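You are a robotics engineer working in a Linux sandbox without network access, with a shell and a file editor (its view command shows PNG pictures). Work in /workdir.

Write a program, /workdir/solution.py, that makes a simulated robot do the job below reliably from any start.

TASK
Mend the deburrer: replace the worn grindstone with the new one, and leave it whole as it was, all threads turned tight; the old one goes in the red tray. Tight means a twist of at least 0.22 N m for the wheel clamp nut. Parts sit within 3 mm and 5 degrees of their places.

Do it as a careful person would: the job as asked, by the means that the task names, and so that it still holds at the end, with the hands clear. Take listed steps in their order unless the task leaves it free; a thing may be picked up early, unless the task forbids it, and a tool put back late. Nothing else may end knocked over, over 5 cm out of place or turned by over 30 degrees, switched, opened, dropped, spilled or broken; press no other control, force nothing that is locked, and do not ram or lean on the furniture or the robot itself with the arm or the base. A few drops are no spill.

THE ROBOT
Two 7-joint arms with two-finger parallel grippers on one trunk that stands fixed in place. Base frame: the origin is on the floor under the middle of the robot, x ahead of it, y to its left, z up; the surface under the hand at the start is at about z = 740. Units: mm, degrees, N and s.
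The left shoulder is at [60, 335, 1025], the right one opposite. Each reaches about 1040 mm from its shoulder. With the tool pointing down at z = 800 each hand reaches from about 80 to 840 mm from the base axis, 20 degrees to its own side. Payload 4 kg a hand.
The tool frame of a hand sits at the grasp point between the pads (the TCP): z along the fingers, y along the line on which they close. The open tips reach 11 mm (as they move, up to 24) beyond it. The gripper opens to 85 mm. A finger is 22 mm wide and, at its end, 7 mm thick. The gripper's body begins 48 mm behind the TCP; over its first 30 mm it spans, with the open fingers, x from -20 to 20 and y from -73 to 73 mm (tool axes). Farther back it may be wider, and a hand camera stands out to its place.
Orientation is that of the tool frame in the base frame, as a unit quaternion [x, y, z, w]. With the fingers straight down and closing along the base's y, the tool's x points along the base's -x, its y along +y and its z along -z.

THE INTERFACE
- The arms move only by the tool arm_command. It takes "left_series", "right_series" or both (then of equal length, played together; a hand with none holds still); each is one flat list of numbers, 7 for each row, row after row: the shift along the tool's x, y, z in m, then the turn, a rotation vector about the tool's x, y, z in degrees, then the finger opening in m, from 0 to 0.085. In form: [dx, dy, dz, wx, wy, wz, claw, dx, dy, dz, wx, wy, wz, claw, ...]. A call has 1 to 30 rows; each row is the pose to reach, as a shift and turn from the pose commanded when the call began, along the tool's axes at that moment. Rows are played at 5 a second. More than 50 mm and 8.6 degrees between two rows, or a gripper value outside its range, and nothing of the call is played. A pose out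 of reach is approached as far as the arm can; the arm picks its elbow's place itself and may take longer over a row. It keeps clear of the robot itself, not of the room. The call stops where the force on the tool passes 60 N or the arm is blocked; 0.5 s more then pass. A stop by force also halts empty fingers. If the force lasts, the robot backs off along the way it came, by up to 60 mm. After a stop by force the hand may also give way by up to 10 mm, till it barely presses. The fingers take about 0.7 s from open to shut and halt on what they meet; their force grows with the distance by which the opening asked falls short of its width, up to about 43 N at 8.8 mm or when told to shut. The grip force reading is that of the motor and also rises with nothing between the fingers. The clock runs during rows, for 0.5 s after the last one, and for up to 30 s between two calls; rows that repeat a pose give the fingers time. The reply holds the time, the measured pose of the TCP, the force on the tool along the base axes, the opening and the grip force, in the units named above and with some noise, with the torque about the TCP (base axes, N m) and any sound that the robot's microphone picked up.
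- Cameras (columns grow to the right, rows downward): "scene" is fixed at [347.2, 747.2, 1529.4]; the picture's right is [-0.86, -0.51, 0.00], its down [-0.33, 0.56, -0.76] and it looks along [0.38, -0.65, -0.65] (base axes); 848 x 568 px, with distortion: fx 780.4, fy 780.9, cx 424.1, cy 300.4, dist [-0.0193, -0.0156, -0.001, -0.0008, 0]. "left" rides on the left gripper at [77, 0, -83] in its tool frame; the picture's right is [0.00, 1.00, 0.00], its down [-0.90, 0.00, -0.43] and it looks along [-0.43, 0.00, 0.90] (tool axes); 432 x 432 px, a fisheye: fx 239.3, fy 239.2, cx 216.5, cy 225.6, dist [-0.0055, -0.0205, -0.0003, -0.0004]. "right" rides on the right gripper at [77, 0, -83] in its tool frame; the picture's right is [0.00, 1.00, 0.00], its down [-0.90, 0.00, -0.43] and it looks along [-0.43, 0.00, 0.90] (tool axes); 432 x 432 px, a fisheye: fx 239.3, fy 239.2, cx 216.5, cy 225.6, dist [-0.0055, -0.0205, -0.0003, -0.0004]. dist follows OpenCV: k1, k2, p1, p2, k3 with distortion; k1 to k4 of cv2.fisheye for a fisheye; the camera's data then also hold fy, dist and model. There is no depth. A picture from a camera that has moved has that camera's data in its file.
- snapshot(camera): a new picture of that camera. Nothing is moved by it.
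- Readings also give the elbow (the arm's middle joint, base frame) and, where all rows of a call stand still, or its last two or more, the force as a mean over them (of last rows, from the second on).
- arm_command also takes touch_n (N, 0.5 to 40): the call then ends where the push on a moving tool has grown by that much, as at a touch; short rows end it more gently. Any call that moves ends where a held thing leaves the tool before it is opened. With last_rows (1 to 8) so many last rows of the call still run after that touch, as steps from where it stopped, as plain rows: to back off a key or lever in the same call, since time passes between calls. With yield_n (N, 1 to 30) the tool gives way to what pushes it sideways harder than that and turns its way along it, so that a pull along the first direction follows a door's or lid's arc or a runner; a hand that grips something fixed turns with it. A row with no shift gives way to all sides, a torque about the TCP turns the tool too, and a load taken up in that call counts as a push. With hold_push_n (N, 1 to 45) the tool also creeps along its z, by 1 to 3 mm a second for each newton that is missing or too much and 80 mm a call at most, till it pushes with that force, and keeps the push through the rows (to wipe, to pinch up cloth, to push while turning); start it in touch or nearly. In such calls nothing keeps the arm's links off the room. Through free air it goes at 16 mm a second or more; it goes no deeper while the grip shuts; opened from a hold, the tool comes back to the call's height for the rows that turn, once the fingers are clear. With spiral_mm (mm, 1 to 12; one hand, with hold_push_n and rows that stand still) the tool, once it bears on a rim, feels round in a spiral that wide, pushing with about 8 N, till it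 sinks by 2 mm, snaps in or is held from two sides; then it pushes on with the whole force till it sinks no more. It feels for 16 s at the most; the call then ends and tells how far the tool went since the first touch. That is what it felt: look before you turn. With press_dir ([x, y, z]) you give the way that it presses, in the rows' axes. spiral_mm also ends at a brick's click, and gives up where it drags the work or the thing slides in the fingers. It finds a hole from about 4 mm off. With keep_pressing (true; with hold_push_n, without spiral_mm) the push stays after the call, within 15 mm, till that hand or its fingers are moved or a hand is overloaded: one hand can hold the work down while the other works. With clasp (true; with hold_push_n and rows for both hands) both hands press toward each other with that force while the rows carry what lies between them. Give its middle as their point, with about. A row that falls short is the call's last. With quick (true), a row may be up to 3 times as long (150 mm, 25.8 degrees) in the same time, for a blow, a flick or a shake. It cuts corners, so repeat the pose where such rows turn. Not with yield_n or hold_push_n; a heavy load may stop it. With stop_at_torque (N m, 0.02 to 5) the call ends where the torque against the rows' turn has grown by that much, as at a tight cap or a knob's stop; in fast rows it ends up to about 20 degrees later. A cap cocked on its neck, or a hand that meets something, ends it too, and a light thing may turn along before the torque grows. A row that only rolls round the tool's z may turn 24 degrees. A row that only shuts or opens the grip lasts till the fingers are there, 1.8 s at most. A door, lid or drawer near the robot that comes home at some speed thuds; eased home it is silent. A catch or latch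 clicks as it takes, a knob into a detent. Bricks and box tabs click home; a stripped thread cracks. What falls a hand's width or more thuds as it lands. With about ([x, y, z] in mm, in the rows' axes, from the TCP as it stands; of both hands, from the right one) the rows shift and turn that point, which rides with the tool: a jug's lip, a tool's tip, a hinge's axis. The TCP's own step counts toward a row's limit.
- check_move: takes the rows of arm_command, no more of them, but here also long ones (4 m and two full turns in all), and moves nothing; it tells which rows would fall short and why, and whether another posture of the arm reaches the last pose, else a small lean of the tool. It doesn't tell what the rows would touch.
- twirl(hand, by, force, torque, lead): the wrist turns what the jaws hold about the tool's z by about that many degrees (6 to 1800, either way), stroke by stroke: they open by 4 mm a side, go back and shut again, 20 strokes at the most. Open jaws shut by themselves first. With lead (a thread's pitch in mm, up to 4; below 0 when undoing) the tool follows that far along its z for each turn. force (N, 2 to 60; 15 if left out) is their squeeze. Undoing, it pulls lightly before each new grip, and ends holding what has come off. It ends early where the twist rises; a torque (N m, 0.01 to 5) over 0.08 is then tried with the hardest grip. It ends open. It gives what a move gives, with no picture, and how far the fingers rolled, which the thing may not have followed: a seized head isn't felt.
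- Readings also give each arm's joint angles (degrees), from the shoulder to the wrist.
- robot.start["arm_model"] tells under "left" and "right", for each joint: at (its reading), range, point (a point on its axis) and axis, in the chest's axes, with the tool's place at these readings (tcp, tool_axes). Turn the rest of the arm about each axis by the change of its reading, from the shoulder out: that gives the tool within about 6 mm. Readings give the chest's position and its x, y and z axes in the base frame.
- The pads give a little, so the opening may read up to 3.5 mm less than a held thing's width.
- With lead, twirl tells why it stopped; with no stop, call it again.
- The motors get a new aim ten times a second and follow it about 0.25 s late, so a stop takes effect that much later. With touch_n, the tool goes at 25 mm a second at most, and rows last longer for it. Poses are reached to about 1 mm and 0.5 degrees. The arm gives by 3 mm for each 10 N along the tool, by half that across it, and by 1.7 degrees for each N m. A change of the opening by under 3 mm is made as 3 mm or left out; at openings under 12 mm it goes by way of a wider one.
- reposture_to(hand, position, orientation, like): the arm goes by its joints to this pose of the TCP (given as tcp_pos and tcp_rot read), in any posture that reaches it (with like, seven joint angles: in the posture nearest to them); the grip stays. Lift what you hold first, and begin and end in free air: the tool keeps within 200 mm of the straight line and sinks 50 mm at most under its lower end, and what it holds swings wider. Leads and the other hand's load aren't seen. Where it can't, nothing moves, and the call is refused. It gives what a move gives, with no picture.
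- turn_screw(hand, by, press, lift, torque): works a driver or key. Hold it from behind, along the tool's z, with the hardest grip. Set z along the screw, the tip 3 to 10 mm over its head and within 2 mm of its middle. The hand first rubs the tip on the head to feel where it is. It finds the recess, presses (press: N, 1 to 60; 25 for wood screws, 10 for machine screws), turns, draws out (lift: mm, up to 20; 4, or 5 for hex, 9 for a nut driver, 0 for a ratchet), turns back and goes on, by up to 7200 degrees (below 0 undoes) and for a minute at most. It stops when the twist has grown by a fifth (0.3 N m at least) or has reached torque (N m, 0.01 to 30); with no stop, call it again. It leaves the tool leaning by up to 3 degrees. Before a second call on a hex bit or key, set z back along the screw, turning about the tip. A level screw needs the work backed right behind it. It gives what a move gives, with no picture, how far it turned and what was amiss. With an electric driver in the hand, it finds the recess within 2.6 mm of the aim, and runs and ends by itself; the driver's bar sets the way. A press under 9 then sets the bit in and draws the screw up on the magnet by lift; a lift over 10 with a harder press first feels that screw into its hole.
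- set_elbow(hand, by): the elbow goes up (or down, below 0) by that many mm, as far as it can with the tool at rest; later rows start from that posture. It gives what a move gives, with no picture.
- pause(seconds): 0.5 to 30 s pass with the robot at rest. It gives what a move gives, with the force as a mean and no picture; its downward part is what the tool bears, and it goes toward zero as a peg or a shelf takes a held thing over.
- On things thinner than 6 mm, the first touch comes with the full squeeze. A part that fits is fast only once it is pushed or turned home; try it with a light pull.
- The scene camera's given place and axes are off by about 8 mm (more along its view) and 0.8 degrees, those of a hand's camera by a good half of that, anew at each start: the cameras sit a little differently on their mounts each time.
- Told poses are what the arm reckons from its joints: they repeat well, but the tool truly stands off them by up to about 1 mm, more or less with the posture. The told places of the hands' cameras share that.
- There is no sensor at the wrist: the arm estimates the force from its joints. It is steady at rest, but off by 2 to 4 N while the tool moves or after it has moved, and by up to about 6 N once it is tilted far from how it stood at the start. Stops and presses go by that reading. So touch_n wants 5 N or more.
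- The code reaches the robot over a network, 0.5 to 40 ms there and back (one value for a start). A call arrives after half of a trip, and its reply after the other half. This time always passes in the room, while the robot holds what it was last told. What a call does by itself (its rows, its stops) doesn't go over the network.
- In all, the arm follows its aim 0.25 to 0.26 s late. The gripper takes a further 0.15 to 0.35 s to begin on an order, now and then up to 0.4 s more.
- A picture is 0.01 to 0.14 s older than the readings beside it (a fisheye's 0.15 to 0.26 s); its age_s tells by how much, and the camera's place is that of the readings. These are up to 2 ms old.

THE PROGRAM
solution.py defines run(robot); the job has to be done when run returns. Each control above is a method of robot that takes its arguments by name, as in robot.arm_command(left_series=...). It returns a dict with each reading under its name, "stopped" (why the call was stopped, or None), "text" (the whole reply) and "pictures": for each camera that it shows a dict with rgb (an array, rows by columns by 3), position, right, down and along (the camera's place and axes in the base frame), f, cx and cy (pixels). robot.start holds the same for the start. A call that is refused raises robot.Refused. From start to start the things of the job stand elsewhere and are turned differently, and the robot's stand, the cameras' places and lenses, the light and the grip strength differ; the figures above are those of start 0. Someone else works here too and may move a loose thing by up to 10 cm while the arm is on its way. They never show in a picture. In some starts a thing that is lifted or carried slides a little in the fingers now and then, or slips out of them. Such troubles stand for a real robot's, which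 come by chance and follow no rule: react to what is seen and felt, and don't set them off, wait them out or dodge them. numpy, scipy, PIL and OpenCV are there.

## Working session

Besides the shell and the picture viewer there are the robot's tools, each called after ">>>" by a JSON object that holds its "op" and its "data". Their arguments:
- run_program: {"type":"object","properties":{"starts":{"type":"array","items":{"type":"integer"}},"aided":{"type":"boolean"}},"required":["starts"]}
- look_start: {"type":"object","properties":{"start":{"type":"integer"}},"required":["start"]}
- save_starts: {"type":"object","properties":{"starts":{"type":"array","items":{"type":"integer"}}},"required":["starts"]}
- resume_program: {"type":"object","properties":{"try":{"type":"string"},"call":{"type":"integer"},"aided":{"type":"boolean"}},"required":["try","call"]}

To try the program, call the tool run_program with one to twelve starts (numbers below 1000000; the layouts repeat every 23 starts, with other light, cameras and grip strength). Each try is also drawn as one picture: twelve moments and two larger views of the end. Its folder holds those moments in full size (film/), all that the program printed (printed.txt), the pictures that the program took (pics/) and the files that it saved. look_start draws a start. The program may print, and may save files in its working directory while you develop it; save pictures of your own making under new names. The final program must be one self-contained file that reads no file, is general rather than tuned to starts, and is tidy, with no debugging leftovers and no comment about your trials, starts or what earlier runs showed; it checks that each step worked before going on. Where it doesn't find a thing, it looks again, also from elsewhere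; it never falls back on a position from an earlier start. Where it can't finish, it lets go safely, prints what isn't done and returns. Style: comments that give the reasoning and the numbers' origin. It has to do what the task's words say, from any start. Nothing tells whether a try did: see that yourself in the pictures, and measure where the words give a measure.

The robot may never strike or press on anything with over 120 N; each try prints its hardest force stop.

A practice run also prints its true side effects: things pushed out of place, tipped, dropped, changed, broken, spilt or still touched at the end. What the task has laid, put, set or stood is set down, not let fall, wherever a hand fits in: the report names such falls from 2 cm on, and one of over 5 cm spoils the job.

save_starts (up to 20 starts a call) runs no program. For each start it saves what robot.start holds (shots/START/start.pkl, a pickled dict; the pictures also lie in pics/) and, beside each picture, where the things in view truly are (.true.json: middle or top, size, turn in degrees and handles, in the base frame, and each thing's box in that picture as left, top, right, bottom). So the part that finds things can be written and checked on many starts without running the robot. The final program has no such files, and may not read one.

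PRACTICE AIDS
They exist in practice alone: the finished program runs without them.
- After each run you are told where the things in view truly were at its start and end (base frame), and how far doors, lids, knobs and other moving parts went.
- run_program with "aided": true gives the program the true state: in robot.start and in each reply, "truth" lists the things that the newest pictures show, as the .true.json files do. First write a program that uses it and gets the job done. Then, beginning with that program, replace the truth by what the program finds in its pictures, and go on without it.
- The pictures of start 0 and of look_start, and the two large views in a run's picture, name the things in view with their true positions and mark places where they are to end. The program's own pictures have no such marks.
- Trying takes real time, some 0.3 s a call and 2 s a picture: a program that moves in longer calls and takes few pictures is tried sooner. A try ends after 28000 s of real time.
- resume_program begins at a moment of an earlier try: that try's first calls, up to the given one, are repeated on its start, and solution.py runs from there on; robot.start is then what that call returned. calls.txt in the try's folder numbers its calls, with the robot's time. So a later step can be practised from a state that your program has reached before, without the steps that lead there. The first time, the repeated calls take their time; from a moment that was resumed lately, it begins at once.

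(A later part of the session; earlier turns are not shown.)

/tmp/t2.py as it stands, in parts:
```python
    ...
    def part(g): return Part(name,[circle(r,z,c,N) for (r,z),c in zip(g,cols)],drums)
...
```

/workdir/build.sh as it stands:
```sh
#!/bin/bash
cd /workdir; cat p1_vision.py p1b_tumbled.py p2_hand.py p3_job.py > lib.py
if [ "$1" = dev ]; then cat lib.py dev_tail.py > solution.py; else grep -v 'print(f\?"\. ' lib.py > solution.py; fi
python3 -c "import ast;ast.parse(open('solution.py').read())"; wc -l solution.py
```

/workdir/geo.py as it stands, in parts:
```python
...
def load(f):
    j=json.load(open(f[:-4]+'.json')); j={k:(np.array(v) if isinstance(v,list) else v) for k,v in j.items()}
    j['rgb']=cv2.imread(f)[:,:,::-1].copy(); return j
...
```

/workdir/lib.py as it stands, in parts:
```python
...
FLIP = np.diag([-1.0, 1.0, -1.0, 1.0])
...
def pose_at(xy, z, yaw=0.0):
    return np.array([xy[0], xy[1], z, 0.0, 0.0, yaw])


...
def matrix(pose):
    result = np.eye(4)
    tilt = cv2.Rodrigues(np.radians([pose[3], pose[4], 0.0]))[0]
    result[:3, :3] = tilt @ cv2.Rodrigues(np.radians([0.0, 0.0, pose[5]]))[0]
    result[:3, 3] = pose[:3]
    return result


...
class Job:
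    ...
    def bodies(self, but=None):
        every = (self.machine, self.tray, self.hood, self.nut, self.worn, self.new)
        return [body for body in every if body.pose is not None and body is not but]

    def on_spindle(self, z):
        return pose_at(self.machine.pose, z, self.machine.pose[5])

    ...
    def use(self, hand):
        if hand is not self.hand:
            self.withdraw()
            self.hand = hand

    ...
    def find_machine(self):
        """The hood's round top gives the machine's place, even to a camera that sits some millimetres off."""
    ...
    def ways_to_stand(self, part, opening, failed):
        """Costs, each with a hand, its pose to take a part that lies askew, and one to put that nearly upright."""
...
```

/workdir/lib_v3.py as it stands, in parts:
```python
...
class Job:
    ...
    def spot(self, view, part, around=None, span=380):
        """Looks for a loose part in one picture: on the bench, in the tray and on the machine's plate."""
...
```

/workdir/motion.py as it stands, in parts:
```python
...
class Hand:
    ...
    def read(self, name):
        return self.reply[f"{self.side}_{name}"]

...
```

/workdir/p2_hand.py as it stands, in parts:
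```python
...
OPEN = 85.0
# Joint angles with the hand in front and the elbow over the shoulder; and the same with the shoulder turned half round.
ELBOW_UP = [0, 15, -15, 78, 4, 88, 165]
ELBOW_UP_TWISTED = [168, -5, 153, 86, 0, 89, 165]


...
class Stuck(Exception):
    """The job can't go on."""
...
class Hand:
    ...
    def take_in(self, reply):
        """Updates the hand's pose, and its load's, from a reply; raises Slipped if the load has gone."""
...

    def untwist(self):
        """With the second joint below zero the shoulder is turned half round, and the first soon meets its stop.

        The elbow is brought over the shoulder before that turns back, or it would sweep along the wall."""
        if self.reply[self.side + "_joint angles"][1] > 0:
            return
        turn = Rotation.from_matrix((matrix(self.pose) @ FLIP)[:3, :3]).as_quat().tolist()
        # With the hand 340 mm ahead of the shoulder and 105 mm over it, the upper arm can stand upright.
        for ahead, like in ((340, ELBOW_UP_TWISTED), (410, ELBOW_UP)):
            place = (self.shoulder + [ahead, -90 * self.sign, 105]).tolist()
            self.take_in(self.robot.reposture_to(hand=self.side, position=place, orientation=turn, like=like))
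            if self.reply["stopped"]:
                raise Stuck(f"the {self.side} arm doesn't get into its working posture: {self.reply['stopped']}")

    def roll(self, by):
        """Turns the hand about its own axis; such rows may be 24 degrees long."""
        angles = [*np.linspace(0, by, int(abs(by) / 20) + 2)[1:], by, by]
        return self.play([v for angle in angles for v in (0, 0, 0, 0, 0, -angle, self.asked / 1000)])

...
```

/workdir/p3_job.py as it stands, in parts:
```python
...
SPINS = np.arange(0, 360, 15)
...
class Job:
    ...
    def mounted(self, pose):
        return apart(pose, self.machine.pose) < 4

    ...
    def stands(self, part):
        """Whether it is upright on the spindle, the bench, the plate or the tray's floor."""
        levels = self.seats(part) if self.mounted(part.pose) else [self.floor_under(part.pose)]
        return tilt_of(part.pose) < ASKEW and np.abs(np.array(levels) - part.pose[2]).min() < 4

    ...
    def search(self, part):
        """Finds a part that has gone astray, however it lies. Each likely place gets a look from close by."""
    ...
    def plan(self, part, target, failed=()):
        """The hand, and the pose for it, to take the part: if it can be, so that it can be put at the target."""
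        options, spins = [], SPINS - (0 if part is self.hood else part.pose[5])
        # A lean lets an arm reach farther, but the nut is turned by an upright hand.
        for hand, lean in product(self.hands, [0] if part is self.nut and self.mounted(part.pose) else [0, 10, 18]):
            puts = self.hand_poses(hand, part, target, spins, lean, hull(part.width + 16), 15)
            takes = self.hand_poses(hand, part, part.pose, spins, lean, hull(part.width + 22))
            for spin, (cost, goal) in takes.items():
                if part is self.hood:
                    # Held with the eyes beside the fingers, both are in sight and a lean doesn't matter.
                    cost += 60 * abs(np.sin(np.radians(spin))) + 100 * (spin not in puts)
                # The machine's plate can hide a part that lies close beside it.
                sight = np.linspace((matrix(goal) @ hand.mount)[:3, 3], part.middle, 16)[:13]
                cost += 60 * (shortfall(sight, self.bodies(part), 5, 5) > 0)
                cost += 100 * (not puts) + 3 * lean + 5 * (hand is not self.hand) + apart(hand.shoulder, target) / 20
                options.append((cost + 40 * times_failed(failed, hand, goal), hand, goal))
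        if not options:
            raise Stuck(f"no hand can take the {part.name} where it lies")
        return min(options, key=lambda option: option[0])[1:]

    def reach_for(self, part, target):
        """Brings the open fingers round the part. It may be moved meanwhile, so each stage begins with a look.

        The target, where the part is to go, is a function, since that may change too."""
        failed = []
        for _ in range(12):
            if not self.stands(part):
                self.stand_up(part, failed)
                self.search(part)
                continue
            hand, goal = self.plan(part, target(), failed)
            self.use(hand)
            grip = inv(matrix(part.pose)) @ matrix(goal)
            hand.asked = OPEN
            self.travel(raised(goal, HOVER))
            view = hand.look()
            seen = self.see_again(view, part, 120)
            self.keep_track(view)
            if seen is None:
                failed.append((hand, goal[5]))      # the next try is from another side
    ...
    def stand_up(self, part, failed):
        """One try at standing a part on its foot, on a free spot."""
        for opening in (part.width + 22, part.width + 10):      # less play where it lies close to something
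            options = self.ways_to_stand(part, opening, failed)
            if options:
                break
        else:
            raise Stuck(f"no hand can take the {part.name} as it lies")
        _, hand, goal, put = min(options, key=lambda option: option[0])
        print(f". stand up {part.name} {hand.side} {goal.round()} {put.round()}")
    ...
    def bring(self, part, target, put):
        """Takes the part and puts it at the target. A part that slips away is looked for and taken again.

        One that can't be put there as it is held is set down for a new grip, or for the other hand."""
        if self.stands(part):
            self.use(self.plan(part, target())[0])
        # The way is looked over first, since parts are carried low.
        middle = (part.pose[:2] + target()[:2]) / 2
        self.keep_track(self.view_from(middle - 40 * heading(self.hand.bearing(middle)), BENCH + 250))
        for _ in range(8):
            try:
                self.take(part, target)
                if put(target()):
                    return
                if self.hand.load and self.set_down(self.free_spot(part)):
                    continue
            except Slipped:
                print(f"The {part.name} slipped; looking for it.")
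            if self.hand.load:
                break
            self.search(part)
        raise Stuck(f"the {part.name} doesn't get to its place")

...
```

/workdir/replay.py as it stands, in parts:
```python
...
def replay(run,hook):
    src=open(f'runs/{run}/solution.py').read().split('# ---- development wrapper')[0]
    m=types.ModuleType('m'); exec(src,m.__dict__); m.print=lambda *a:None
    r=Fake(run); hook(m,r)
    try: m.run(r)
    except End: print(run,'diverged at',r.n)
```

```bash
cd /workdir && python3 - <<'E'
import pickle
for r in (238,255,324,288):
    s,log=pickle.load(open(f'runs/036_start{r}/log.pkl','rb'))
    print(r,s['right_joint angles'],s['right_tcp_rot'],s['left_tcp_pos'])
    for n,name,kw,rep in log[:2]:
        print('  ',n,rep['clock'],rep['right_joint angles'],rep['right_tcp_pos'],rep['right_elbow'],rep['stopped'],[k for k in rep if k not in s])
E
head -2 runs/036_start238/log.txt | cut -c1-600;  head -2 runs/036_start324/log.txt | cut -c1-600; grep -l repos runs/0*/log.txt | head -20
```

```text
238 [126.3, -31.7, 74.1, 92.9, 30.5, 95.7, 128.6] [0.0, 1.0, 0.0, 0.001] [363.0, 98.4, 1143.5]
   1 3.9 [157.8, -5.1, 143.9, 86.8, 2.9, 89.2, 166.3] [400.2, -245.3, 1129.7] [97.9, -326.8, 1443.8] None []
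   2 11.6 [169.0, -15.3, 152.8, 75.2, 7.0, 91.4, 165.0] [469.9, -244.8, 1129.2] [168.8, -333.0, 1431.0] None []
255 [122.0, -29.0, 73.3, 91.6, 27.9, 96.5, 132.5] [0.001, 1.0, 0.0, 0.001] [451.1, 89.0, 1123.4]
   1 3.9 [156.4, -4.8, 142.7, 87.1, 2.7, 88.9, 166.1] [399.9, -245.1, 1129.9] [96.0, -326.9, 1444.1] None []
   2 11.6 [169.0, -15.3, 153.0, 75.0, 6.8, 91.5, 165.0] [470.5, -245.6, 1129.5] [170.0, -334.1, 1430.9] None []
324 [118.8, -27.7, 72.9, 93.0, 26.5, 95.0, 134.6] [0.0, 1.0, 0.0, 0.001] [456.5, 52.9, 1150.3]
   1 3.9 [156.1, -4.9, 141.9, 87.2, 3.2, 88.8, 166.0] [399.9, -245.2, 1129.8] [95.8, -327.9, 1443.9] None []
   2 11.7 [2.0, 15.2, -13.6, 73.8, 3.8, 91.5, 165.0] [470.2, -244.9, 1129.8] [169.1, -332.0, 1431.0] None []
288 [122.1, -36.0, 85.3, 96.6, 35.9, 87.3, 140.2] [0.0, 1.0, 0.0, 0.0] [450.2, 92.4, 1067.5]
   1 3.3 [156.6, -4.9, 142.6, 87.0, 2.9, 89.0, 166.0] [400.2, -245.2, 1130.1] [96.0, -326.9, 1444.0] None []
   2 11.1 [1.7, 15.2, -14.2, 73.8, 4.0, 91.5, 164.9] [470.4, -245.0, 1129.9] [169.0, -331.9, 1431.0] None []
1 3.9 repos r [400.2, -245.3, 1129.7] [0.1, 0.2, 0.1] F[-0.3, 0.4, -0.9] w85.1 e[98, -327, 1444] j7=166.3 {'position': [400.0, -244.89999999999998, 1129.8], 'orientation': [0.0, 0.999999500000375, 6.123230934122065e-20, 0.0009999995000003752], 'like': [168, -5, 153, 86, 0, 89, 165]}  | grindstone[695, 130, 750]y-73t0 wheel hood[655, -40, 853]y-90t0 worn grindst[655, -40, 834]y-90t0
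2 11.6 repos r [469.9, -244.8, 1129.2] [-0.1, 0.2, 0.2] F[1.0, 0.3, -0.5] w85.1 e[169, -333, 1431] j7=165.0 {'position': [470.0, -244.89999999999998, 1129.8], 'orientation': [0.0, 0.999999500000375, 6.123230934122065e-20, 0.0009999995000003752], 'like': [0, 15, -15, 78, 4, 88, 165]}  | grindstone[695, 130, 750]y-73t0 wheel hood[655, -40, 853]y-90t0 worn grindst[655, -40, 834]y-90t0 red tray[650, -280, 755]y-90t0
1 3.9 repos r [399.9, -245.2, 1129.8] [-0.1, -0.2, 0.1] F[-1.4, 0.6, -0.5] w85.1 e[96, -328, 1444] j7=166.0 {'position': [400.0, -245.0, 1129.8], 'orientation': [0.0, 0.999999500000375, 6.123230934122065e-20, 0.0009999995000003752], 'like': [168, -5, 153, 86, 0, 89, 165]}  | grindstone[488, -77, 750]y170t0 wheel hood[655, -90, 853]y-90t0 wheel clamp [655, -90, 854]y-90t0 worn grindst[655, -90, 834]y-90t0
2 11.7 repos r [470.2, -244.9, 1129.8] [-0.3, 0.1, 0.0] F[-0.7, 0.7, -0.7] w85.1 e[169, -332, 1431] j7=165.0 {'position': [470.0, -245.0, 1129.8], 'orientation': [0.0, 0.999999500000375, 6.123230934122065e-20, 0.0009999995000003752], 'like': [0, 15, -15, 78, 4, 88, 165]}  | grindstone[488, -77, 750]y170t0 wheel hood[655, -90, 853]y-90t0 wheel clamp [655, -90, 854]y-90t0 worn grindst[655, -90, 834]y-90t0 red tray[650, -330, 755]y-90t0
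runs/019_start38/log.txt
runs/019_start47/log.txt
runs/021_start71/log.txt
runs/035_start238/log.txt
runs/036_start238/log.txt
runs/036_start255/log.txt
runs/036_start288/log.txt
runs/036_start306/log.txt
runs/036_start311/log.txt
runs/036_start324/log.txt
```

```bash
cd /workdir && python3 - <<'E'
import re
p='/workdir/p2_hand.py'; s=open(p).read()
s=s.replace('''# Joint angles with the hand in front and the elbow over the shoulder; and the same with the shoulder turned half round.
ELBOW_UP = [0, 15, -15, 78, 4, 88, 165]
ELBOW_UP_TWISTED = [168, -5, 153, 86, 0, 89, 165]
''','''# Two postures with the upper arm nearly upright: how far the hand is ahead of the shoulder, and the joint angles.
ELBOW_BACK = 240, [160, 10, 145, 101, 0, 90, 165]
ELBOW_AHEAD = 410, [0, 15, -15, 74, 4, 91, 165]
''')
old=s[s.index('    def untwist(self):'):s.index('    def roll(self, by):')]
new='''    def untwist(self):
        """With the second joint below zero the shoulder is turned half round, and the first soon meets its stop.

        The elbow goes back over the shoulder, then round on its inner side, which keeps it away from the wall."""
        turn = Rotation.from_matrix((matrix(self.pose) @ FLIP)[:3, :3]).as_quat().tolist()
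        for _ in range(3):
            if self.reply[self.side + "_joint angles"][1] > 0:
                return
            for ahead, like in (ELBOW_BACK, ELBOW_AHEAD):
                place = (self.shoulder + [ahead, -90 * self.sign, 105]).tolist()
                self.take_in(self.robot.reposture_to(hand=self.side, position=place, orientation=turn, like=like))
        raise Stuck(f"the {self.side} arm doesn't get into its working posture")

'''
s=s.replace(old,new); open(p,'w').write(s)
E
./build.sh dev && cat > only_start.py <<'E'


def run(robot):
    job = Job(robot)
    for hand in job.hands:
        hand.untwist()
    job.use(job.hands[0])
    job.find_machine()
    print("joints", [(hand.reply[hand.side + "_joint angles"][:3], hand.reply[hand.side + "_elbow"]) for hand in job.hands])
E
cat lib.py only_start.py dev_tail.py > solution.py
```

```text
1636 solution.py
```

>>> {"op": "run_program", "data": {"starts": [238,255,324,288,311,306,38,47,71,302,254,314], "aided": true}}

```text
start 238: the program ran to its end; ended at 22 s after 9 calls; force stops 0; side effects: none; picture: runs/037_start238/film.png
truly, at the start (base frame, mm): grindstone middle [695.0, 130.0, 750.0], turned -73.0 degrees; wheel hood middle [655.0, -40.0, 853.0], turned -90.0 degrees; worn grindstone middle [655.0, -40.0, 834.0], turned -90.0 degrees; red tray top [650.0, -280.0, 744.0], turned -90.0 degrees
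truly, at the end (base frame, mm): grindstone middle [695.0, 130.0, 750.0], turned -73.0 degrees; wheel hood middle [655.0, -40.0, 853.0], turned -90.0 degrees; worn grindstone middle [655.0, -40.0, 834.0], turned -90.0 degrees; red tray top [650.0, -280.0, 744.0], turned -90.0 degrees; red tray middle [650.0, -280.0, 755.0], turned -90.0 degrees; deburrer leaflet middle [915.0, 219.0, 873.0], turned -108.0 degrees
9 joints [([23.4, 56.9, -15.2], [385.2, -195.2, 1256.1]), ([-1.1, 15.4, 15.4], [173.0, 337.9, 1429.8])]

start 255: the program ran to its end; ended at 22 s after 9 calls; force stops 0; side effects: none; picture: runs/037_start255/film.png
truly, at the start (base frame, mm): grindstone middle [488.0, -77.0, 750.0], turned 170.0 degrees; wheel hood middle [655.0, -90.0, 853.0], turned -90.0 degrees; worn grindstone middle [655.0, -90.0, 834.0], turned -90.0 degrees; red tray top [650.0, -330.0, 744.0], turned -90.0 degrees
truly, at the end (base frame, mm): grindstone middle [488.0, -77.0, 750.0], turned 170.0 degrees; wheel hood middle [655.0, -90.0, 853.0], turned -90.0 degrees; red tray top [650.0, -330.0, 744.0], turned -90.0 degrees; deburrer leaflet middle [929.0, 49.0, 873.0], turned -88.0 degrees; red tray middle [650.0, -330.0, 755.0], turned -90.0 degrees
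9 joints [([18.2, 52.4, -14.7], [377.1, -231.1, 1283.1]), ([-14.7, 15.5, -2.7], [167.0, 364.0, 1429.9])]

start 324: the program ran to its end; ended at 22 s after 9 calls; force stops 0; side effects: none; picture: runs/037_start324/film.png
truly, at the start (base frame, mm): grindstone middle [488.0, -77.0, 750.0], turned 170.0 degrees; wheel hood middle [655.0, -90.0, 853.0], turned -90.0 degrees; wheel clamp nut middle [655.0, -90.0, 854.0], turned -90.0 degrees; worn grindstone middle [655.0, -90.0, 834.0], turned -90.0 degrees; red tray top [650.0, -330.0, 744.0], turned -90.0 degrees
truly, at the end (base frame, mm): grindstone middle [488.0, -77.0, 750.0], turned 170.0 degrees; wheel hood middle [655.0, -90.0, 853.0], turned -90.0 degrees; wheel clamp nut middle [655.0, -90.0, 854.0], turned -90.0 degrees; worn grindstone middle [655.0, -90.0, 834.0], turned -90.0 degrees; red tray top [650.0, -330.0, 744.0], turned -90.0 degrees; red tray middle [650.0, -330.0, 755.0], turned -90.0 degrees; deburrer leaflet middle [929.0, 49.0, 873.0], turned -88.0 degrees
9 joints [([17.9, 51.1, -14.8], [371.9, -234.8, 1290.2]), ([-4.6, 15.3, 10.9], [171.1, 343.9, 1430.1])]

start 288: the program ran to its end; ended at 21 s after 9 calls; force stops 0; side effects: none; picture: runs/037_start288/film.png
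truly, at the start (base frame, mm): grindstone middle [675.0, 102.0, 750.0], turned 32.0 degrees; wheel hood middle [555.0, -90.0, 853.0], turned -90.0 degrees; wheel clamp nut middle [555.0, -90.0, 854.0], turned -90.0 degrees; worn grindstone middle [555.0, -90.0, 834.0], turned -90.0 degrees; red tray top [550.0, -330.0, 744.0], turned -90.0 degrees; red tray middle [550.0, -330.0, 755.0], turned -90.0 degrees
truly, at the end (base frame, mm): grindstone middle [675.0, 102.0, 750.0], turned 32.0 degrees; wheel hood middle [555.0, -90.0, 853.0], turned -90.0 degrees; wheel clamp nut middle [555.0, -90.0, 854.0], turned -90.0 degrees; worn grindstone middle [555.0, -90.0, 834.0], turned -90.0 degrees; red tray top [550.0, -330.0, 744.0], turned -90.0 degrees; red tray middle [550.0, -330.0, 755.0], turned -90.0 degrees
9 joints [([17.0, 35.3, -17.0], [293.0, -265.1, 1369.0]), ([-19.3, 15.8, -8.6], [164.9, 372.9, 1429.9])]

start 311: the program ran to its end; ended at 21 s after 9 calls; force stops 0; side effects: none; picture: runs/037_start311/film.png
truly, at the start (base frame, mm): grindstone middle [675.0, 102.0, 750.0], turned 32.0 degrees; wheel hood middle [555.0, -90.0, 853.0], turned -90.0 degrees; worn grindstone middle [555.0, -90.0, 834.0], turned -90.0 degrees; red tray top [550.0, -330.0, 744.0], turned -90.0 degrees; red tray middle [550.0, -330.0, 755.0], turned -90.0 degrees
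truly, at the end (base frame, mm): grindstone middle [675.0, 102.0, 750.0], turned 32.0 degrees; wheel hood middle [555.0, -90.0, 853.0], turned -90.0 degrees; worn grindstone middle [555.0, -90.0, 834.0], turned -90.0 degrees; red tray top [550.0, -330.0, 744.0], turned -90.0 degrees; red tray middle [550.0, -330.0, 755.0], turned -90.0 degrees
9 joints [([17.3, 35.3, -17.0], [292.1, -264.1, 1369.0]), ([-21.8, 16.0, -12.1], [164.1, 377.9, 1430.0])]

start 306: the program ran to its end; ended at 20 s after 9 calls; force stops 0; side effects: none; picture: runs/037_start306/film.png
truly, at the start (base frame, mm): grindstone middle [770.0, 212.0, 750.0], turned -175.0 degrees; wheel hood middle [655.0, 10.0, 853.0], turned -90.0 degrees; wheel clamp nut middle [655.0, 10.0, 854.0], turned -90.0 degrees; worn grindstone middle [655.0, 10.0, 834.0], turned -90.0 degrees; red tray top [650.0, -230.0, 744.0], turned -90.0 degrees; red tray middle [650.0, -230.0, 755.0], turned -90.0 degrees
truly, at the end (base frame, mm): grindstone middle [770.0, 212.0, 750.0], turned -175.0 degrees; wheel hood middle [655.0, 10.0, 853.0], turned -90.0 degrees; wheel clamp nut middle [655.0, 10.0, 854.0], turned -90.0 degrees; worn grindstone middle [655.0, 10.0, 834.0], turned -90.0 degrees; red tray top [650.0, -230.0, 744.0], turned -90.0 degrees; red tray middle [650.0, -230.0, 755.0], turned -90.0 degrees
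9 joints [([22.7, 58.7, -44.5], [392.0, -198.9, 1247.0]), ([-14.5, 15.4, -2.5], [167.2, 363.0, 1430.0])]

start 38: the program ran to its end; ended at 21 s after 9 calls; force stops 0; side effects: none; picture: runs/037_start38/film.png
truly, at the start (base frame, mm): grindstone middle [678.0, 237.0, 750.0], turned 82.0 degrees; wheel hood middle [655.0, 60.0, 853.0], turned -90.0 degrees; worn grindstone middle [655.0, 60.0, 834.0], turned -90.0 degrees; red tray top [650.0, -180.0, 744.0], turned -90.0 degrees; red tray middle [650.0, -180.0, 755.0], turned -90.0 degrees
truly, at the end (base frame, mm): grindstone middle [678.0, 237.0, 750.0], turned 82.0 degrees; wheel hood middle [655.0, 60.0, 853.0], turned -90.0 degrees; worn grindstone middle [655.0, 60.0, 834.0], turned -90.0 degrees; red tray top [650.0, -180.0, 744.0], turned -90.0 degrees; red tray middle [650.0, -180.0, 755.0], turned -90.0 degrees
9 joints [([29.3, 57.8, -24.8], [372.1, -162.2, 1251.1]), ([-15.5, 15.4, -3.7], [166.0, 365.0, 1430.9])]

start 47: the program ran to its end; ended at 20 s after 9 calls; force stops 0; side effects: none; picture: runs/037_start47/film.png
truly, at the start (base frame, mm): grindstone middle [652.0, 229.0, 750.0], turned -43.0 degrees; wheel hood middle [655.0, 10.0, 853.0], turned -90.0 degrees; wheel clamp nut middle [655.0, 10.0, 854.0], turned -90.0 degrees; worn grindstone middle [655.0, 10.0, 834.0], turned -90.0 degrees; red tray top [650.0, -230.0, 744.0], turned -90.0 degrees; red tray middle [650.0, -230.0, 755.0], turned -90.0 degrees
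truly, at the end (base frame, mm): grindstone middle [652.0, 229.0, 750.0], turned -43.0 degrees; wheel hood middle [655.0, 10.0, 853.0], turned -90.0 degrees; wheel clamp nut middle [655.0, 10.0, 854.0], turned -90.0 degrees; worn grindstone middle [655.0, 10.0, 834.0], turned -90.0 degrees; red tray top [650.0, -230.0, 744.0], turned -90.0 degrees; red tray middle [650.0, -230.0, 755.0], turned -90.0 degrees
9 joints [([24.3, 58.7, -35.6], [389.0, -188.9, 1245.8]), ([-14.1, 15.4, -2.0], [167.2, 362.2, 1430.8])]

start 71: the program ran to its end; ended at 22 s after 9 calls; force stops 0; side effects: none; picture: runs/037_start71/film.png
truly, at the start (base frame, mm): grindstone middle [488.0, -77.0, 750.0], turned 170.0 degrees; wheel hood middle [655.0, -90.0, 853.0], turned -90.0 degrees; worn grindstone middle [655.0, -90.0, 834.0], turned -90.0 degrees; red tray top [650.0, -330.0, 744.0], turned -90.0 degrees
truly, at the end (base frame, mm): grindstone middle [488.0, -77.0, 750.0], turned 170.0 degrees; wheel hood middle [655.0, -90.0, 853.0], turned -90.0 degrees; red tray top [650.0, -330.0, 744.0], turned -90.0 degrees; red tray middle [650.0, -330.0, 755.0], turned -90.0 degrees; deburrer leaflet middle [929.0, 49.0, 873.0], turned -88.0 degrees
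9 joints [([17.6, 50.7, -15.1], [371.1, -236.9, 1292.0]), ([-19.7, 15.9, -9.6], [165.9, 374.0, 1429.9])]

start 302: the program ran to its end; ended at 8 s after 7 calls; force stops 0; side effects: none; picture: runs/037_start302/film.png
truly, at the start (base frame, mm): grindstone middle [561.0, 334.0, 750.0], turned -130.0 degrees; wheel hood middle [655.0, 60.0, 853.0], turned -90.0 degrees; wheel clamp nut middle [655.0, 60.0, 854.0], turned -90.0 degrees; worn grindstone middle [655.0, 60.0, 834.0], turned -90.0 degrees; red tray top [650.0, -180.0, 744.0], turned -90.0 degrees; red tray middle [650.0, -180.0, 755.0], turned -90.0 degrees
truly, at the end (base frame, mm): grindstone middle [561.0, 334.0, 750.0], turned -130.0 degrees; wheel hood middle [655.0, 60.0, 853.0], turned -90.0 degrees; wheel clamp nut middle [655.0, 60.0, 854.0], turned -90.0 degrees; worn grindstone middle [655.0, 60.0, 834.0], turned -90.0 degrees; red tray top [650.0, -180.0, 744.0], turned -90.0 degrees; red tray middle [650.0, -180.0, 755.0], turned -90.0 degrees; deburrer leaflet middle [869.0, 197.0, 873.0], turned -74.0 degrees
7 joints [([25.8, 57.7, -39.6], [381.0, -182.1, 1253.1]), ([-54.5, 28.0, -66.4], [163.9, 492.0, 1399.1])]

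start 254: the program ran to its end; ended at 9 s after 7 calls; force stops 0; side effects: none; picture: runs/037_start254/film.png
truly, at the start (base frame, mm): grindstone middle [652.0, 229.0, 750.0], turned -43.0 degrees; wheel hood middle [655.0, 10.0, 853.0], turned -90.0 degrees; wheel clamp nut middle [655.0, 10.0, 854.0], turned -90.0 degrees; worn grindstone middle [655.0, 10.0, 834.0], turned -90.0 degrees; red tray top [650.0, -230.0, 744.0], turned -90.0 degrees; red tray middle [650.0, -230.0, 755.0], turned -90.0 degrees
truly, at the end (base frame, mm): grindstone middle [652.0, 229.0, 750.0], turned -43.0 degrees; wheel hood middle [655.0, 10.0, 853.0], turned -90.0 degrees; wheel clamp nut middle [655.0, 10.0, 854.0], turned -90.0 degrees; worn grindstone middle [655.0, 10.0, 834.0], turned -90.0 degrees; red tray top [650.0, -230.0, 744.0], turned -90.0 degrees; red tray middle [650.0, -230.0, 755.0], turned -90.0 degrees
7 joints [([22.0, 58.5, -47.8], [393.2, -204.1, 1248.0]), ([-54.1, 27.6, -65.4], [164.0, 488.9, 1400.1])]

start 314: the program ran to its end; ended at 9 s after 7 calls; force stops 0; side effects: none; picture: runs/037_start314/film.png
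truly, at the start (base frame, mm): grindstone middle [678.0, 237.0, 750.0], turned 82.0 degrees; wheel hood middle [655.0, 60.0, 853.0], turned -90.0 degrees; wheel clamp nut middle [655.0, 60.0, 854.0], turned -90.0 degrees; worn grindstone middle [655.0, 60.0, 834.0], turned -90.0 degrees; red tray top [650.0, -180.0, 744.0], turned -90.0 degrees; red tray middle [650.0, -180.0, 755.0], turned -90.0 degrees
truly, at the end (base frame, mm): grindstone middle [678.0, 237.0, 750.0], turned 82.0 degrees; wheel hood middle [655.0, 60.0, 853.0], turned -90.0 degrees; worn grindstone middle [655.0, 60.0, 834.0], turned -90.0 degrees; red tray top [650.0, -180.0, 744.0], turned -90.0 degrees; red tray middle [650.0, -180.0, 755.0], turned -90.0 degrees
7 joints [([28.0, 57.1, -30.7], [373.0, -170.9, 1255.9]), ([-56.3, 31.1, -72.7], [168.9, 511.9, 1388.0])]
```

```bash
cd /workdir; python3 - <<'E'
import pickle
for r in (238,255,324,288,311,306,38,47,71):
    s,log=pickle.load(open(f'runs/037_start{r}/log.pkl','rb'))
    for n,name,kw,rep in log[:3]:
        if name=='reposture_to':
            h=kw['hand']; print(r,n,h,rep['clock'],rep[h+'_joint angles'],rep[h+'_elbow'],rep['stopped'])
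E
grep -il "leant\|hardest press" runs/0*/log.txt runs/0*/printed.txt | tr '\n' ' '; echo; grep -h "leant" runs/0[2-3]*/log.txt | cut -c1-330
```

```text
238 1 right 4.1 [154.8, 12.0, 149.7, 99.6, -5.8, 90.6, 175.5] [-15.1, -275.8, 1435.8] None
238 2 right 12.1 [0.4, 15.3, -15.7, 73.9, 4.0, 91.5, 164.7] [168.8, -335.0, 1431.0] None
255 1 right 4.2 [155.3, 11.7, 149.9, 99.4, -5.6, 90.7, 175.2] [-13.0, -276.9, 1436.1] None
255 2 right 12.2 [0.9, 15.0, -15.3, 74.2, 4.2, 91.1, 164.2] [167.0, -334.1, 1431.9] None
324 1 right 4.2 [154.9, 11.8, 149.8, 99.5, -5.8, 90.6, 175.4] [-13.2, -276.9, 1435.9] None
324 2 right 12.2 [0.8, 14.9, -15.2, 74.3, 4.1, 91.0, 164.6] [167.1, -334.0, 1432.0] None
288 1 right 3.6 [154.5, 11.7, 149.3, 99.3, -5.7, 90.8, 175.2] [-12.2, -276.0, 1436.1] None
288 2 right 11.7 [1.0, 15.1, -14.6, 74.0, 3.6, 91.4, 165.2] [168.0, -334.0, 1431.2] None
311 1 right 3.8 [152.7, 11.9, 147.8, 99.4, -5.8, 90.9, 175.8] [-12.1, -273.0, 1436.1] None
311 2 right 11.8 [1.6, 15.2, -14.4, 73.8, 4.2, 91.7, 164.7] [169.0, -333.2, 1431.0] None
306 1 left 3.3 [155.7, 11.9, 150.8, 99.7, -5.8, 90.4, 175.6] [-14.0, 276.8, 1436.0] None
306 2 left 11.3 [1.4, 14.9, -14.1, 74.2, 3.6, 91.1, 164.8] [167.0, 332.9, 1431.8] None
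38 1 left 3.8 [155.0, 11.7, 150.0, 99.4, -5.9, 90.8, 175.6] [-13.2, 277.1, 1436.0] None
38 2 left 11.9 [0.6, 15.3, -15.4, 73.9, 4.0, 91.4, 164.7] [169.2, 334.2, 1430.9] None
47 1 left 3.2 [154.8, 11.8, 149.9, 99.5, -6.0, 90.7, 175.5] [-12.8, 275.9, 1436.1] None
47 2 left 11.2 [1.7, 14.9, -13.6, 74.1, 3.5, 91.1, 165.1] [167.0, 332.2, 1431.9] None
71 1 right 3.9 [154.6, 11.9, 149.6, 99.5, -5.8, 90.6, 175.6] [-14.0, -276.0, 1436.1] None
71 2 right 11.9 [0.4, 15.3, -15.5, 73.8, 3.9, 91.6, 164.9] [169.1, -335.1, 1431.0] None
runs/006_start3/log.txt runs/007_start24/log.txt runs/007_start26/log.txt runs/010_start26/log.txt runs/022_start5/log.txt runs/022_start8/log.txt runs/035_start238/log.txt runs/036_start302/log.txt runs/036_start314/log.txt 
63 96.7 arm_c r [450.2, -125.9, 901.9] [40.1, -3.0, 0.5] F[-1.3, -2.6, -0.7] w23.5 e[299, -579, 1266] j7=141.4  ['the right upper arm leant on something, up to 34 N', 'hardest press of base, trunk or arm so far: 31 N', 'stops so far: 1', 'stopped in row 8 (right hand): the arm was blocked (upper arm on something outside); the co
162 310.7 arm_c r [451.2, -127.6, 812.4] [50.7, -14.0, 1.2] F[-0.3, -0.3, -1.1] w28.8 e[335, -577, 1226] j7=113.5  ['the right upper arm leant on something, up to 39 N', 'hardest press of base, trunk or arm so far: 34 N', 'stops so far: 1', 'stopped in row 9 (right hand): the arm was blocked (upper arm on something outside); the
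164 313.8 arm_c r [447.1, -120.5, 829.0] [50.2, -13.3, 2.9] F[-0.2, -1.2, -0.3] w85.3 e[327, -585, 1228] j7=109.2  ['the right upper arm leant on something, up to 67 N', 'hardest press of base, trunk or arm so far: 67 N', 'stops so far: 2', 'stopped in row 2 (right hand): the arm was blocked (upper arm on something outside); the
166 317.4 arm_c r [445.7, -113.8, 835.5] [49.1, -12.6, 5.5] F[-0.6, -4.0, 0.8] w85.3 e[327, -586, 1226] j7=108.4  ['the right upper arm leant on something, up to 86 N', 'hardest press of base, trunk or arm so far: 86 N', 'stops so far: 3', 'stopped in row 1 (right hand): the arm was blocked (upper arm on something outside); the 
2 3.4 repos r [384.1, -239.1, 1139.2] [1.3, -2.3, 0.7] F[-0.8, 0.0, 0.0] w85.1 e[177, -487, 1397] j7=130.8 {'position': [386.2, -250.4, 1120.2], 'like': [0, 15, -30, 80, 8, 88, 150], 'orientation': [0.0, 0.999999500000375, 6.123230934122065e-20, 0.0009999995000003752]} ['the right upper arm leant on something, up to 54 N', 'hard
2 5.0 arm_c r [413.3, -147.1, 1029.9] [0.1, -0.1, 53.0] F[2.7, 2.9, -1.0] w85.1 e[260, -419, 1384] j7=173.5  ['the right upper arm leant on something, up to 11 N'] | grindstone[561, 334, 750]y-130t0 wheel hood[655, 60, 853]y-90t0 wheel clamp [655, 60, 854]y-90t0 worn grindst[655, 60, 834]y-90t0 red tray[650, -180, 755]y-90t0
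2 4.8 arm_c r [433.8, -158.1, 1032.9] [-0.2, -0.4, 41.0] F[-0.2, -0.1, 1.2] w85.1 e[221, -381, 1410] j7=175.4  ['the right upper arm leant on something, up to 17 N', 'stops so far: 1', 'stopped in row 9 (right hand): the arm was blocked; the commanded pose is now the measured one'] | grindstone[678, 237, 750]y82t0 wheel hood[655
```

```bash
cd /workdir && python3 - <<'E'
p='/workdir/p2_hand.py'; s=open(p).read()
s=s.replace('''ELBOW_BACK = 240, [160, 10, 145, 101, 0, 90, 165]
ELBOW_AHEAD = 410, [0, 15, -15, 74, 4, 91, 165]
''','''ELBOW_BACK = 240, [160, 10, 145, 101, 0, 90, 155]
ELBOW_AHEAD = 410, [0, 15, -15, 74, 4, 91, 155]
''')
old=s[s.index('    def untwist(self):'):s.index('    def roll(self, by):')]
new='''    def untwist(self):
        """With the second joint below zero the shoulder is turned half round, and the first soon meets its stop.

        The elbow goes back over the shoulder, then round on its inner side, which keeps it away from the wall."""
        turn = Rotation.from_matrix((matrix([0, 0, 0, 0, 0, 10 * self.sign]) @ FLIP)[:3, :3]).as_quat().tolist()
        for _ in range(3):
            if self.reply[self.side + "_joint angles"][1] > 0:
                return
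            for ahead, like in (ELBOW_BACK, ELBOW_AHEAD):
                place = (self.shoulder + [ahead, -90 * self.sign, 105]).tolist()
                self.take_in(self.robot.reposture_to(hand=self.side, position=place, orientation=turn, like=like))
        raise Stuck(f"the {self.side} arm doesn't get into its working posture")

'''
s=s.replace(old,new); open(p,'w').write(s)
p='/workdir/p3_job.py'; s=open(p).read()
s=s.replace('''        """The hand, and the pose for it, to take the part: if it can be, so that it can be put at the target."""
        options, spins = [], SPINS - (0 if part is self.hood else part.pose[5])
''','''        """The hand, and the pose for it, to take the part: if it can be, so that it can be put at the target.

        None if the part lies askew, or stands where the fingers can't come down beside it."""
        if not self.stands(part):
            return None
        options, spins = [], SPINS - (0 if part is self.hood else part.pose[5])
''')
s=s.replace('''        if not options:
            raise Stuck(f"no hand can take the {part.name} where it lies")
        return min(options, key=lambda option: option[0])[1:]
''','''        if not options and self.mounted(part.pose):
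            raise Stuck(f"no hand can take the {part.name} off the deburrer")
        return min(options, key=lambda option: option[0])[1:] if options else None
''')
s=s.replace('''            if not self.stands(part):
                self.stand_up(part, failed)
                self.search(part)
                continue
            hand, goal = self.plan(part, target(), failed)
''','''            plan = self.plan(part, target(), failed)
            if not plan:
                self.stand_up(part, failed)
                self.search(part)
                continue
            hand, goal = plan
''')
s=s.replace('''        if self.stands(part):
            self.use(self.plan(part, target())[0])
''','''        plan = self.plan(part, target())
        if plan:
            self.use(plan[0])
''')
s=s.replace('''"""One try at standing a part on its foot, on a free spot."""''','''"""One try at standing a part on its foot on a free spot, however far the hand has to lean to get at it."""''')
open(p,'w').write(s)
E
./build.sh dev; cat replay.py; cat dropper2.py; grep -n ">>" runs/035_start239/log.txt | tail -12
```

```text
1642 solution.py
import pickle,numpy as np,types,sys
NAMES={'hood':'wheel hood','nut':'wheel clamp nut','worn stone':'worn grindstone','new stone':'grindstone','tray':'red tray'}
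class End(Exception): pass
class Fake:
    class Refused(Exception): pass
    def __init__(s,run):
        s.start,s.log=pickle.load(open(f'runs/{run}/log.pkl','rb')); s.n=0; s.truth={}
        s.txt={int(l.split()[0]):l for l in open(f'runs/{run}/log.txt') if l.split() and l.split()[0].isdigit()}
    def __getattr__(s,name):
        def g(**kw):
            if s.n>=len(s.log) or s.log[s.n][1]!=name: raise End
            rep=dict(s.log[s.n][3]); s.n+=1; rep['text']=s.txt.get(s.n,'')
            s.truth.update({t['name']:t for t in rep.get('truth',[]) if 'centre' in t})
            return rep
        return g
def replay(run,hook):
    src=open(f'runs/{run}/solution.py').read().split('# ---- development wrapper')[0]
    m=types.ModuleType('m'); exec(src,m.__dict__); m.print=lambda *a:None
    r=Fake(run); hook(m,r)
    try: m.run(r)
    except End: print(run,'diverged at',r.n)


# dev: lets each part go once per step, at a random point of its normal carry
_S = dict(armed=False, done=set(), step=0, rng=None)
_carry, _play, _bring = Job.carry, Hand.play, Job.bring
def _bring2(self, *a):
    _S['step'] += 1
    if _S['rng'] is None: _S['rng'] = np.random.default_rng(int(abs(self.hand.robot.start["left_tcp_pos"][0]) * 10))
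    return _bring(self, *a)
def _carry2(self, target, height):
    _S['armed'] = _S['step'] not in _S['done']
    try: return _carry(self, target, height)
    finally: _S['armed'] = False
def _play2(self, rows, **o):
    if not (_S['armed'] and self.load and len(rows) >= 35): return _play(self, rows, **o)
    _S['armed'] = False; _S['done'].add(_S['step'])
    r = np.array(rows, float).reshape(-1, 7); k = _S['rng'].integers(0, len(r) - 3)
    r = r[:k + 4]; r[k:, 6] = min(self.load.width + 40, 85) / 1000
    name = self.load.name
    try: _play(self, r.ravel(), **o)
    except Slipped: pass
    print("dropping", name, k, len(rows) // 7)
    self.load = None; self.asked = r[-1, 6] * 1000
    raise Slipped
Job.bring, Job.carry, Hand.play = _bring2, _carry2, _play2
382:>> . done fit the new stone
388:>> . again nut [-0.1 -0.   0.   0.   0.   0. ]
392:>> . again nut [ 0.5 -0.   0.   0.   0.   0. ]
395:>> . in hand nut 0.89 [-0.1  0.7  0.   0.   0.   0. ]
398:>> . in hand nut 0.87 [ 0. -0.  0.  0.  0.  0.]
400:>> dropping nut 7 18
401:>> The nut slipped; looking for it.
408:>> . far nut 0.33 [ 646. -261.  789.] 43
415:>> . near nut 0.18 [ 634. -278.  794.] 119
416:>> . far nut 0.25 [567. -76. 755.] 7
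424:>> . near nut 0.35 [566. -77. 751.] 6
425:>> Stopped: Stuck('no hand can take the nut where it lies'). Not done: put the nut on and tighten it, put the hood back, check the tray and take the hands clear.
```

```bash
cd /workdir && cat > t28.py <<'E'
# offline: can a nut/stone that hugs the machine be taken?
import pickle, numpy as np, types
from replay import *
import lib
keep={}
def hook(m,r):
    old=m.Job.give_up
    def g(self): keep['job']=self; raise End
    m.Job.give_up=g
replay('035_start239',hook)
old=keep['job']
job=lib.Job(old.hands[0].robot)
for k in ('machine','tray','hood','nut','worn','new'): getattr(job,k).pose=getattr(old,k).pose
job.bench=old.bench; job.bench.__class__=lib.BenchMap
for a,b in zip(job.hands,old.hands): a.pose,a.mount=b.pose,b.mount
print([ (b.name,b.pose.round()) for b in job.bodies()])
m=job.machine.pose
for name,part in (('nut',job.nut),):
  for d in ([-88,-37],[-95,0],[-80,-30],[-70,-30],[0,92],[30,85],[90,0],[85,40],[0,-85],[-40,-90]):
    part.pose=lib.pose_at(m[:2]+d,740)
    pl=job.plan(part,job.on_spindle(853))
    s=''
    if not pl:
        for op in (part.width+22,part.width+10):
            o=job.ways_to_stand(part,op,[])
            if o:
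                c,h,g,p=min(o,key=lambda o:o[0]); s=f'{op} {c:.0f} {h.side} {g.round()} {p.round()}'; break
    print(name,d,pl and (pl[0].side,pl[1].round()),s)
E
python3 t28.py
```

```text
035_start239 diverged at 416
[('machine', array([655., -40., 810.,   0.,   0.,  -0.])), ('tray', array([ 650., -285.,  740.,    0.,    0.,   -0.])), ('hood', array([487.,  79., 740.,   0.,   0.,   0.])), ('nut', array([567., -77., 740.,   0.,   0.,   0.])), ('worn stone', array([ 651., -285.,  744.,    0.,    0.,   60.])), ('new stone', array([655., -40., 824.,   0.,   0.,  -0.]))]
nut [-88, -37] None 
nut [-95, 0] ('left', array([558., -40., 769.,   0., -10.,   0.])) 
nut [-80, -30] None 
nut [-70, -30] None 
nut [0, 92] None 
nut [30, 85] None 
nut [90, 0] None 
nut [85, 40] None 
nut [0, -85] None 
nut [-40, -90] None 
```

```bash
cd /workdir && cat pv.py; sed -n 1,200p p1_vision.py | grep -n -A22 "def make_machine"; grep -n "snap" runs/035_start239/log.txt | tail -7 | cut -c1-100; python3 - <<'E'
import pickle,numpy as np
from PIL import Image
s,log=pickle.load(open('/workdir/runs/035_start239/log.pkl','rb'))
ims=[list(rep['pictures'].values())[0]['rgb'] for n,name,kw,rep in log if name=='snapshot'][-3:]
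sc=Image.fromarray(np.array(s['pictures']['scene']['rgb'],np.uint8))
W=Image.new('RGB',(1500,1100))
for i,im in enumerate(ims): W.paste(Image.fromarray(np.array(im,np.uint8)).resize((500,500),Image.LANCZOS),(i*500,0))
W.paste(sc,(0,510)); W.save('/tmp/a.png')
E
```

```text
"""pv.py RUN n1 n2 ... : montage of snapshots at (or right after) these call numbers"""
import sys,pickle,cv2,numpy as np
st,log=pickle.load(open(f'runs/{sys.argv[1]}/log.pkl','rb'))
ims=[]
for a in sys.argv[2:]:
    n,_,kw,rep=next(l for l in log if l[0]>=int(a) and l[1]=='snapshot')
    im=(255*(rep['pictures'][kw['camera']]['rgb'][:,:,::-1]/255)**.75).astype(np.uint8).copy()
    cv2.putText(im,str(n),(4,16),0,0.5,(0,255,0),1); ims.append(im)
c=3 if len(ims)!=4 else 2
while len(ims)%c and len(ims)>c: ims.append(ims[0]*0)
cv2.imwrite('/tmp/a.png',np.vstack([np.hstack(ims[i:i+c]) for i in range(0,len(ims),c)]))
191:def make_machine():
192-    """Its frame lies on the top plate under the spindle, with x away from the tool rest."""
193-    plate = [line((-70, -84.8), (75, -84.8), 0, STEEL, 20), line((79.9, -80), (79.9, 80), 0, STEEL, 20),
194-             line((75, 84.8), (-70, 84.8), 0, STEEL, 20), line((-74.9, 80), (-74.9, 40), 0, STEEL, 8),
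195-             line((-74.9, -40), (-74.9, -80), 0, STEEL, 8)]
196-    rest = [line((-52, -26), (-52, 26), 18, DARK, 10)]
197-    return Part("machine", plate + rest, [(0, 5, 0, 50), (0, 17, 0, 14)])
198-
199-
200-# ---------------------------------------------------------------- seeing a part that stands
407:397 snap right | grindstone[655, -40, 834]y60t0 wheel hood[488, 79, 783]y-90t0 wheel clamp [567,
410:400 snap right | grindstone[655, -40, 834]y60t0 wheel hood[488, 79, 783]y-90t0 wheel clamp [567,
412:403 snap right | grindstone[655, -40, 834]y60t0 wheel hood[488, 79, 783]y-90t0 wheel clamp [567,
414:406 snap right | grindstone[655, -40, 834]y60t0 wheel hood[488, 79, 783]y-90t0 wheel clamp [567,
419:410 snap right | grindstone[655, -40, 834]y60t0 wheel hood[488, 79, 783]y-90t0 wheel clamp [567,
421:413 snap right | grindstone[655, -40, 834]y60t0 wheel hood[488, 79, 783]y-90t0 wheel clamp [567,
423:416 snap right | grindstone[655, -40, 834]y60t0 wheel hood[488, 79, 783]y-90t0 wheel clamp [567,
```

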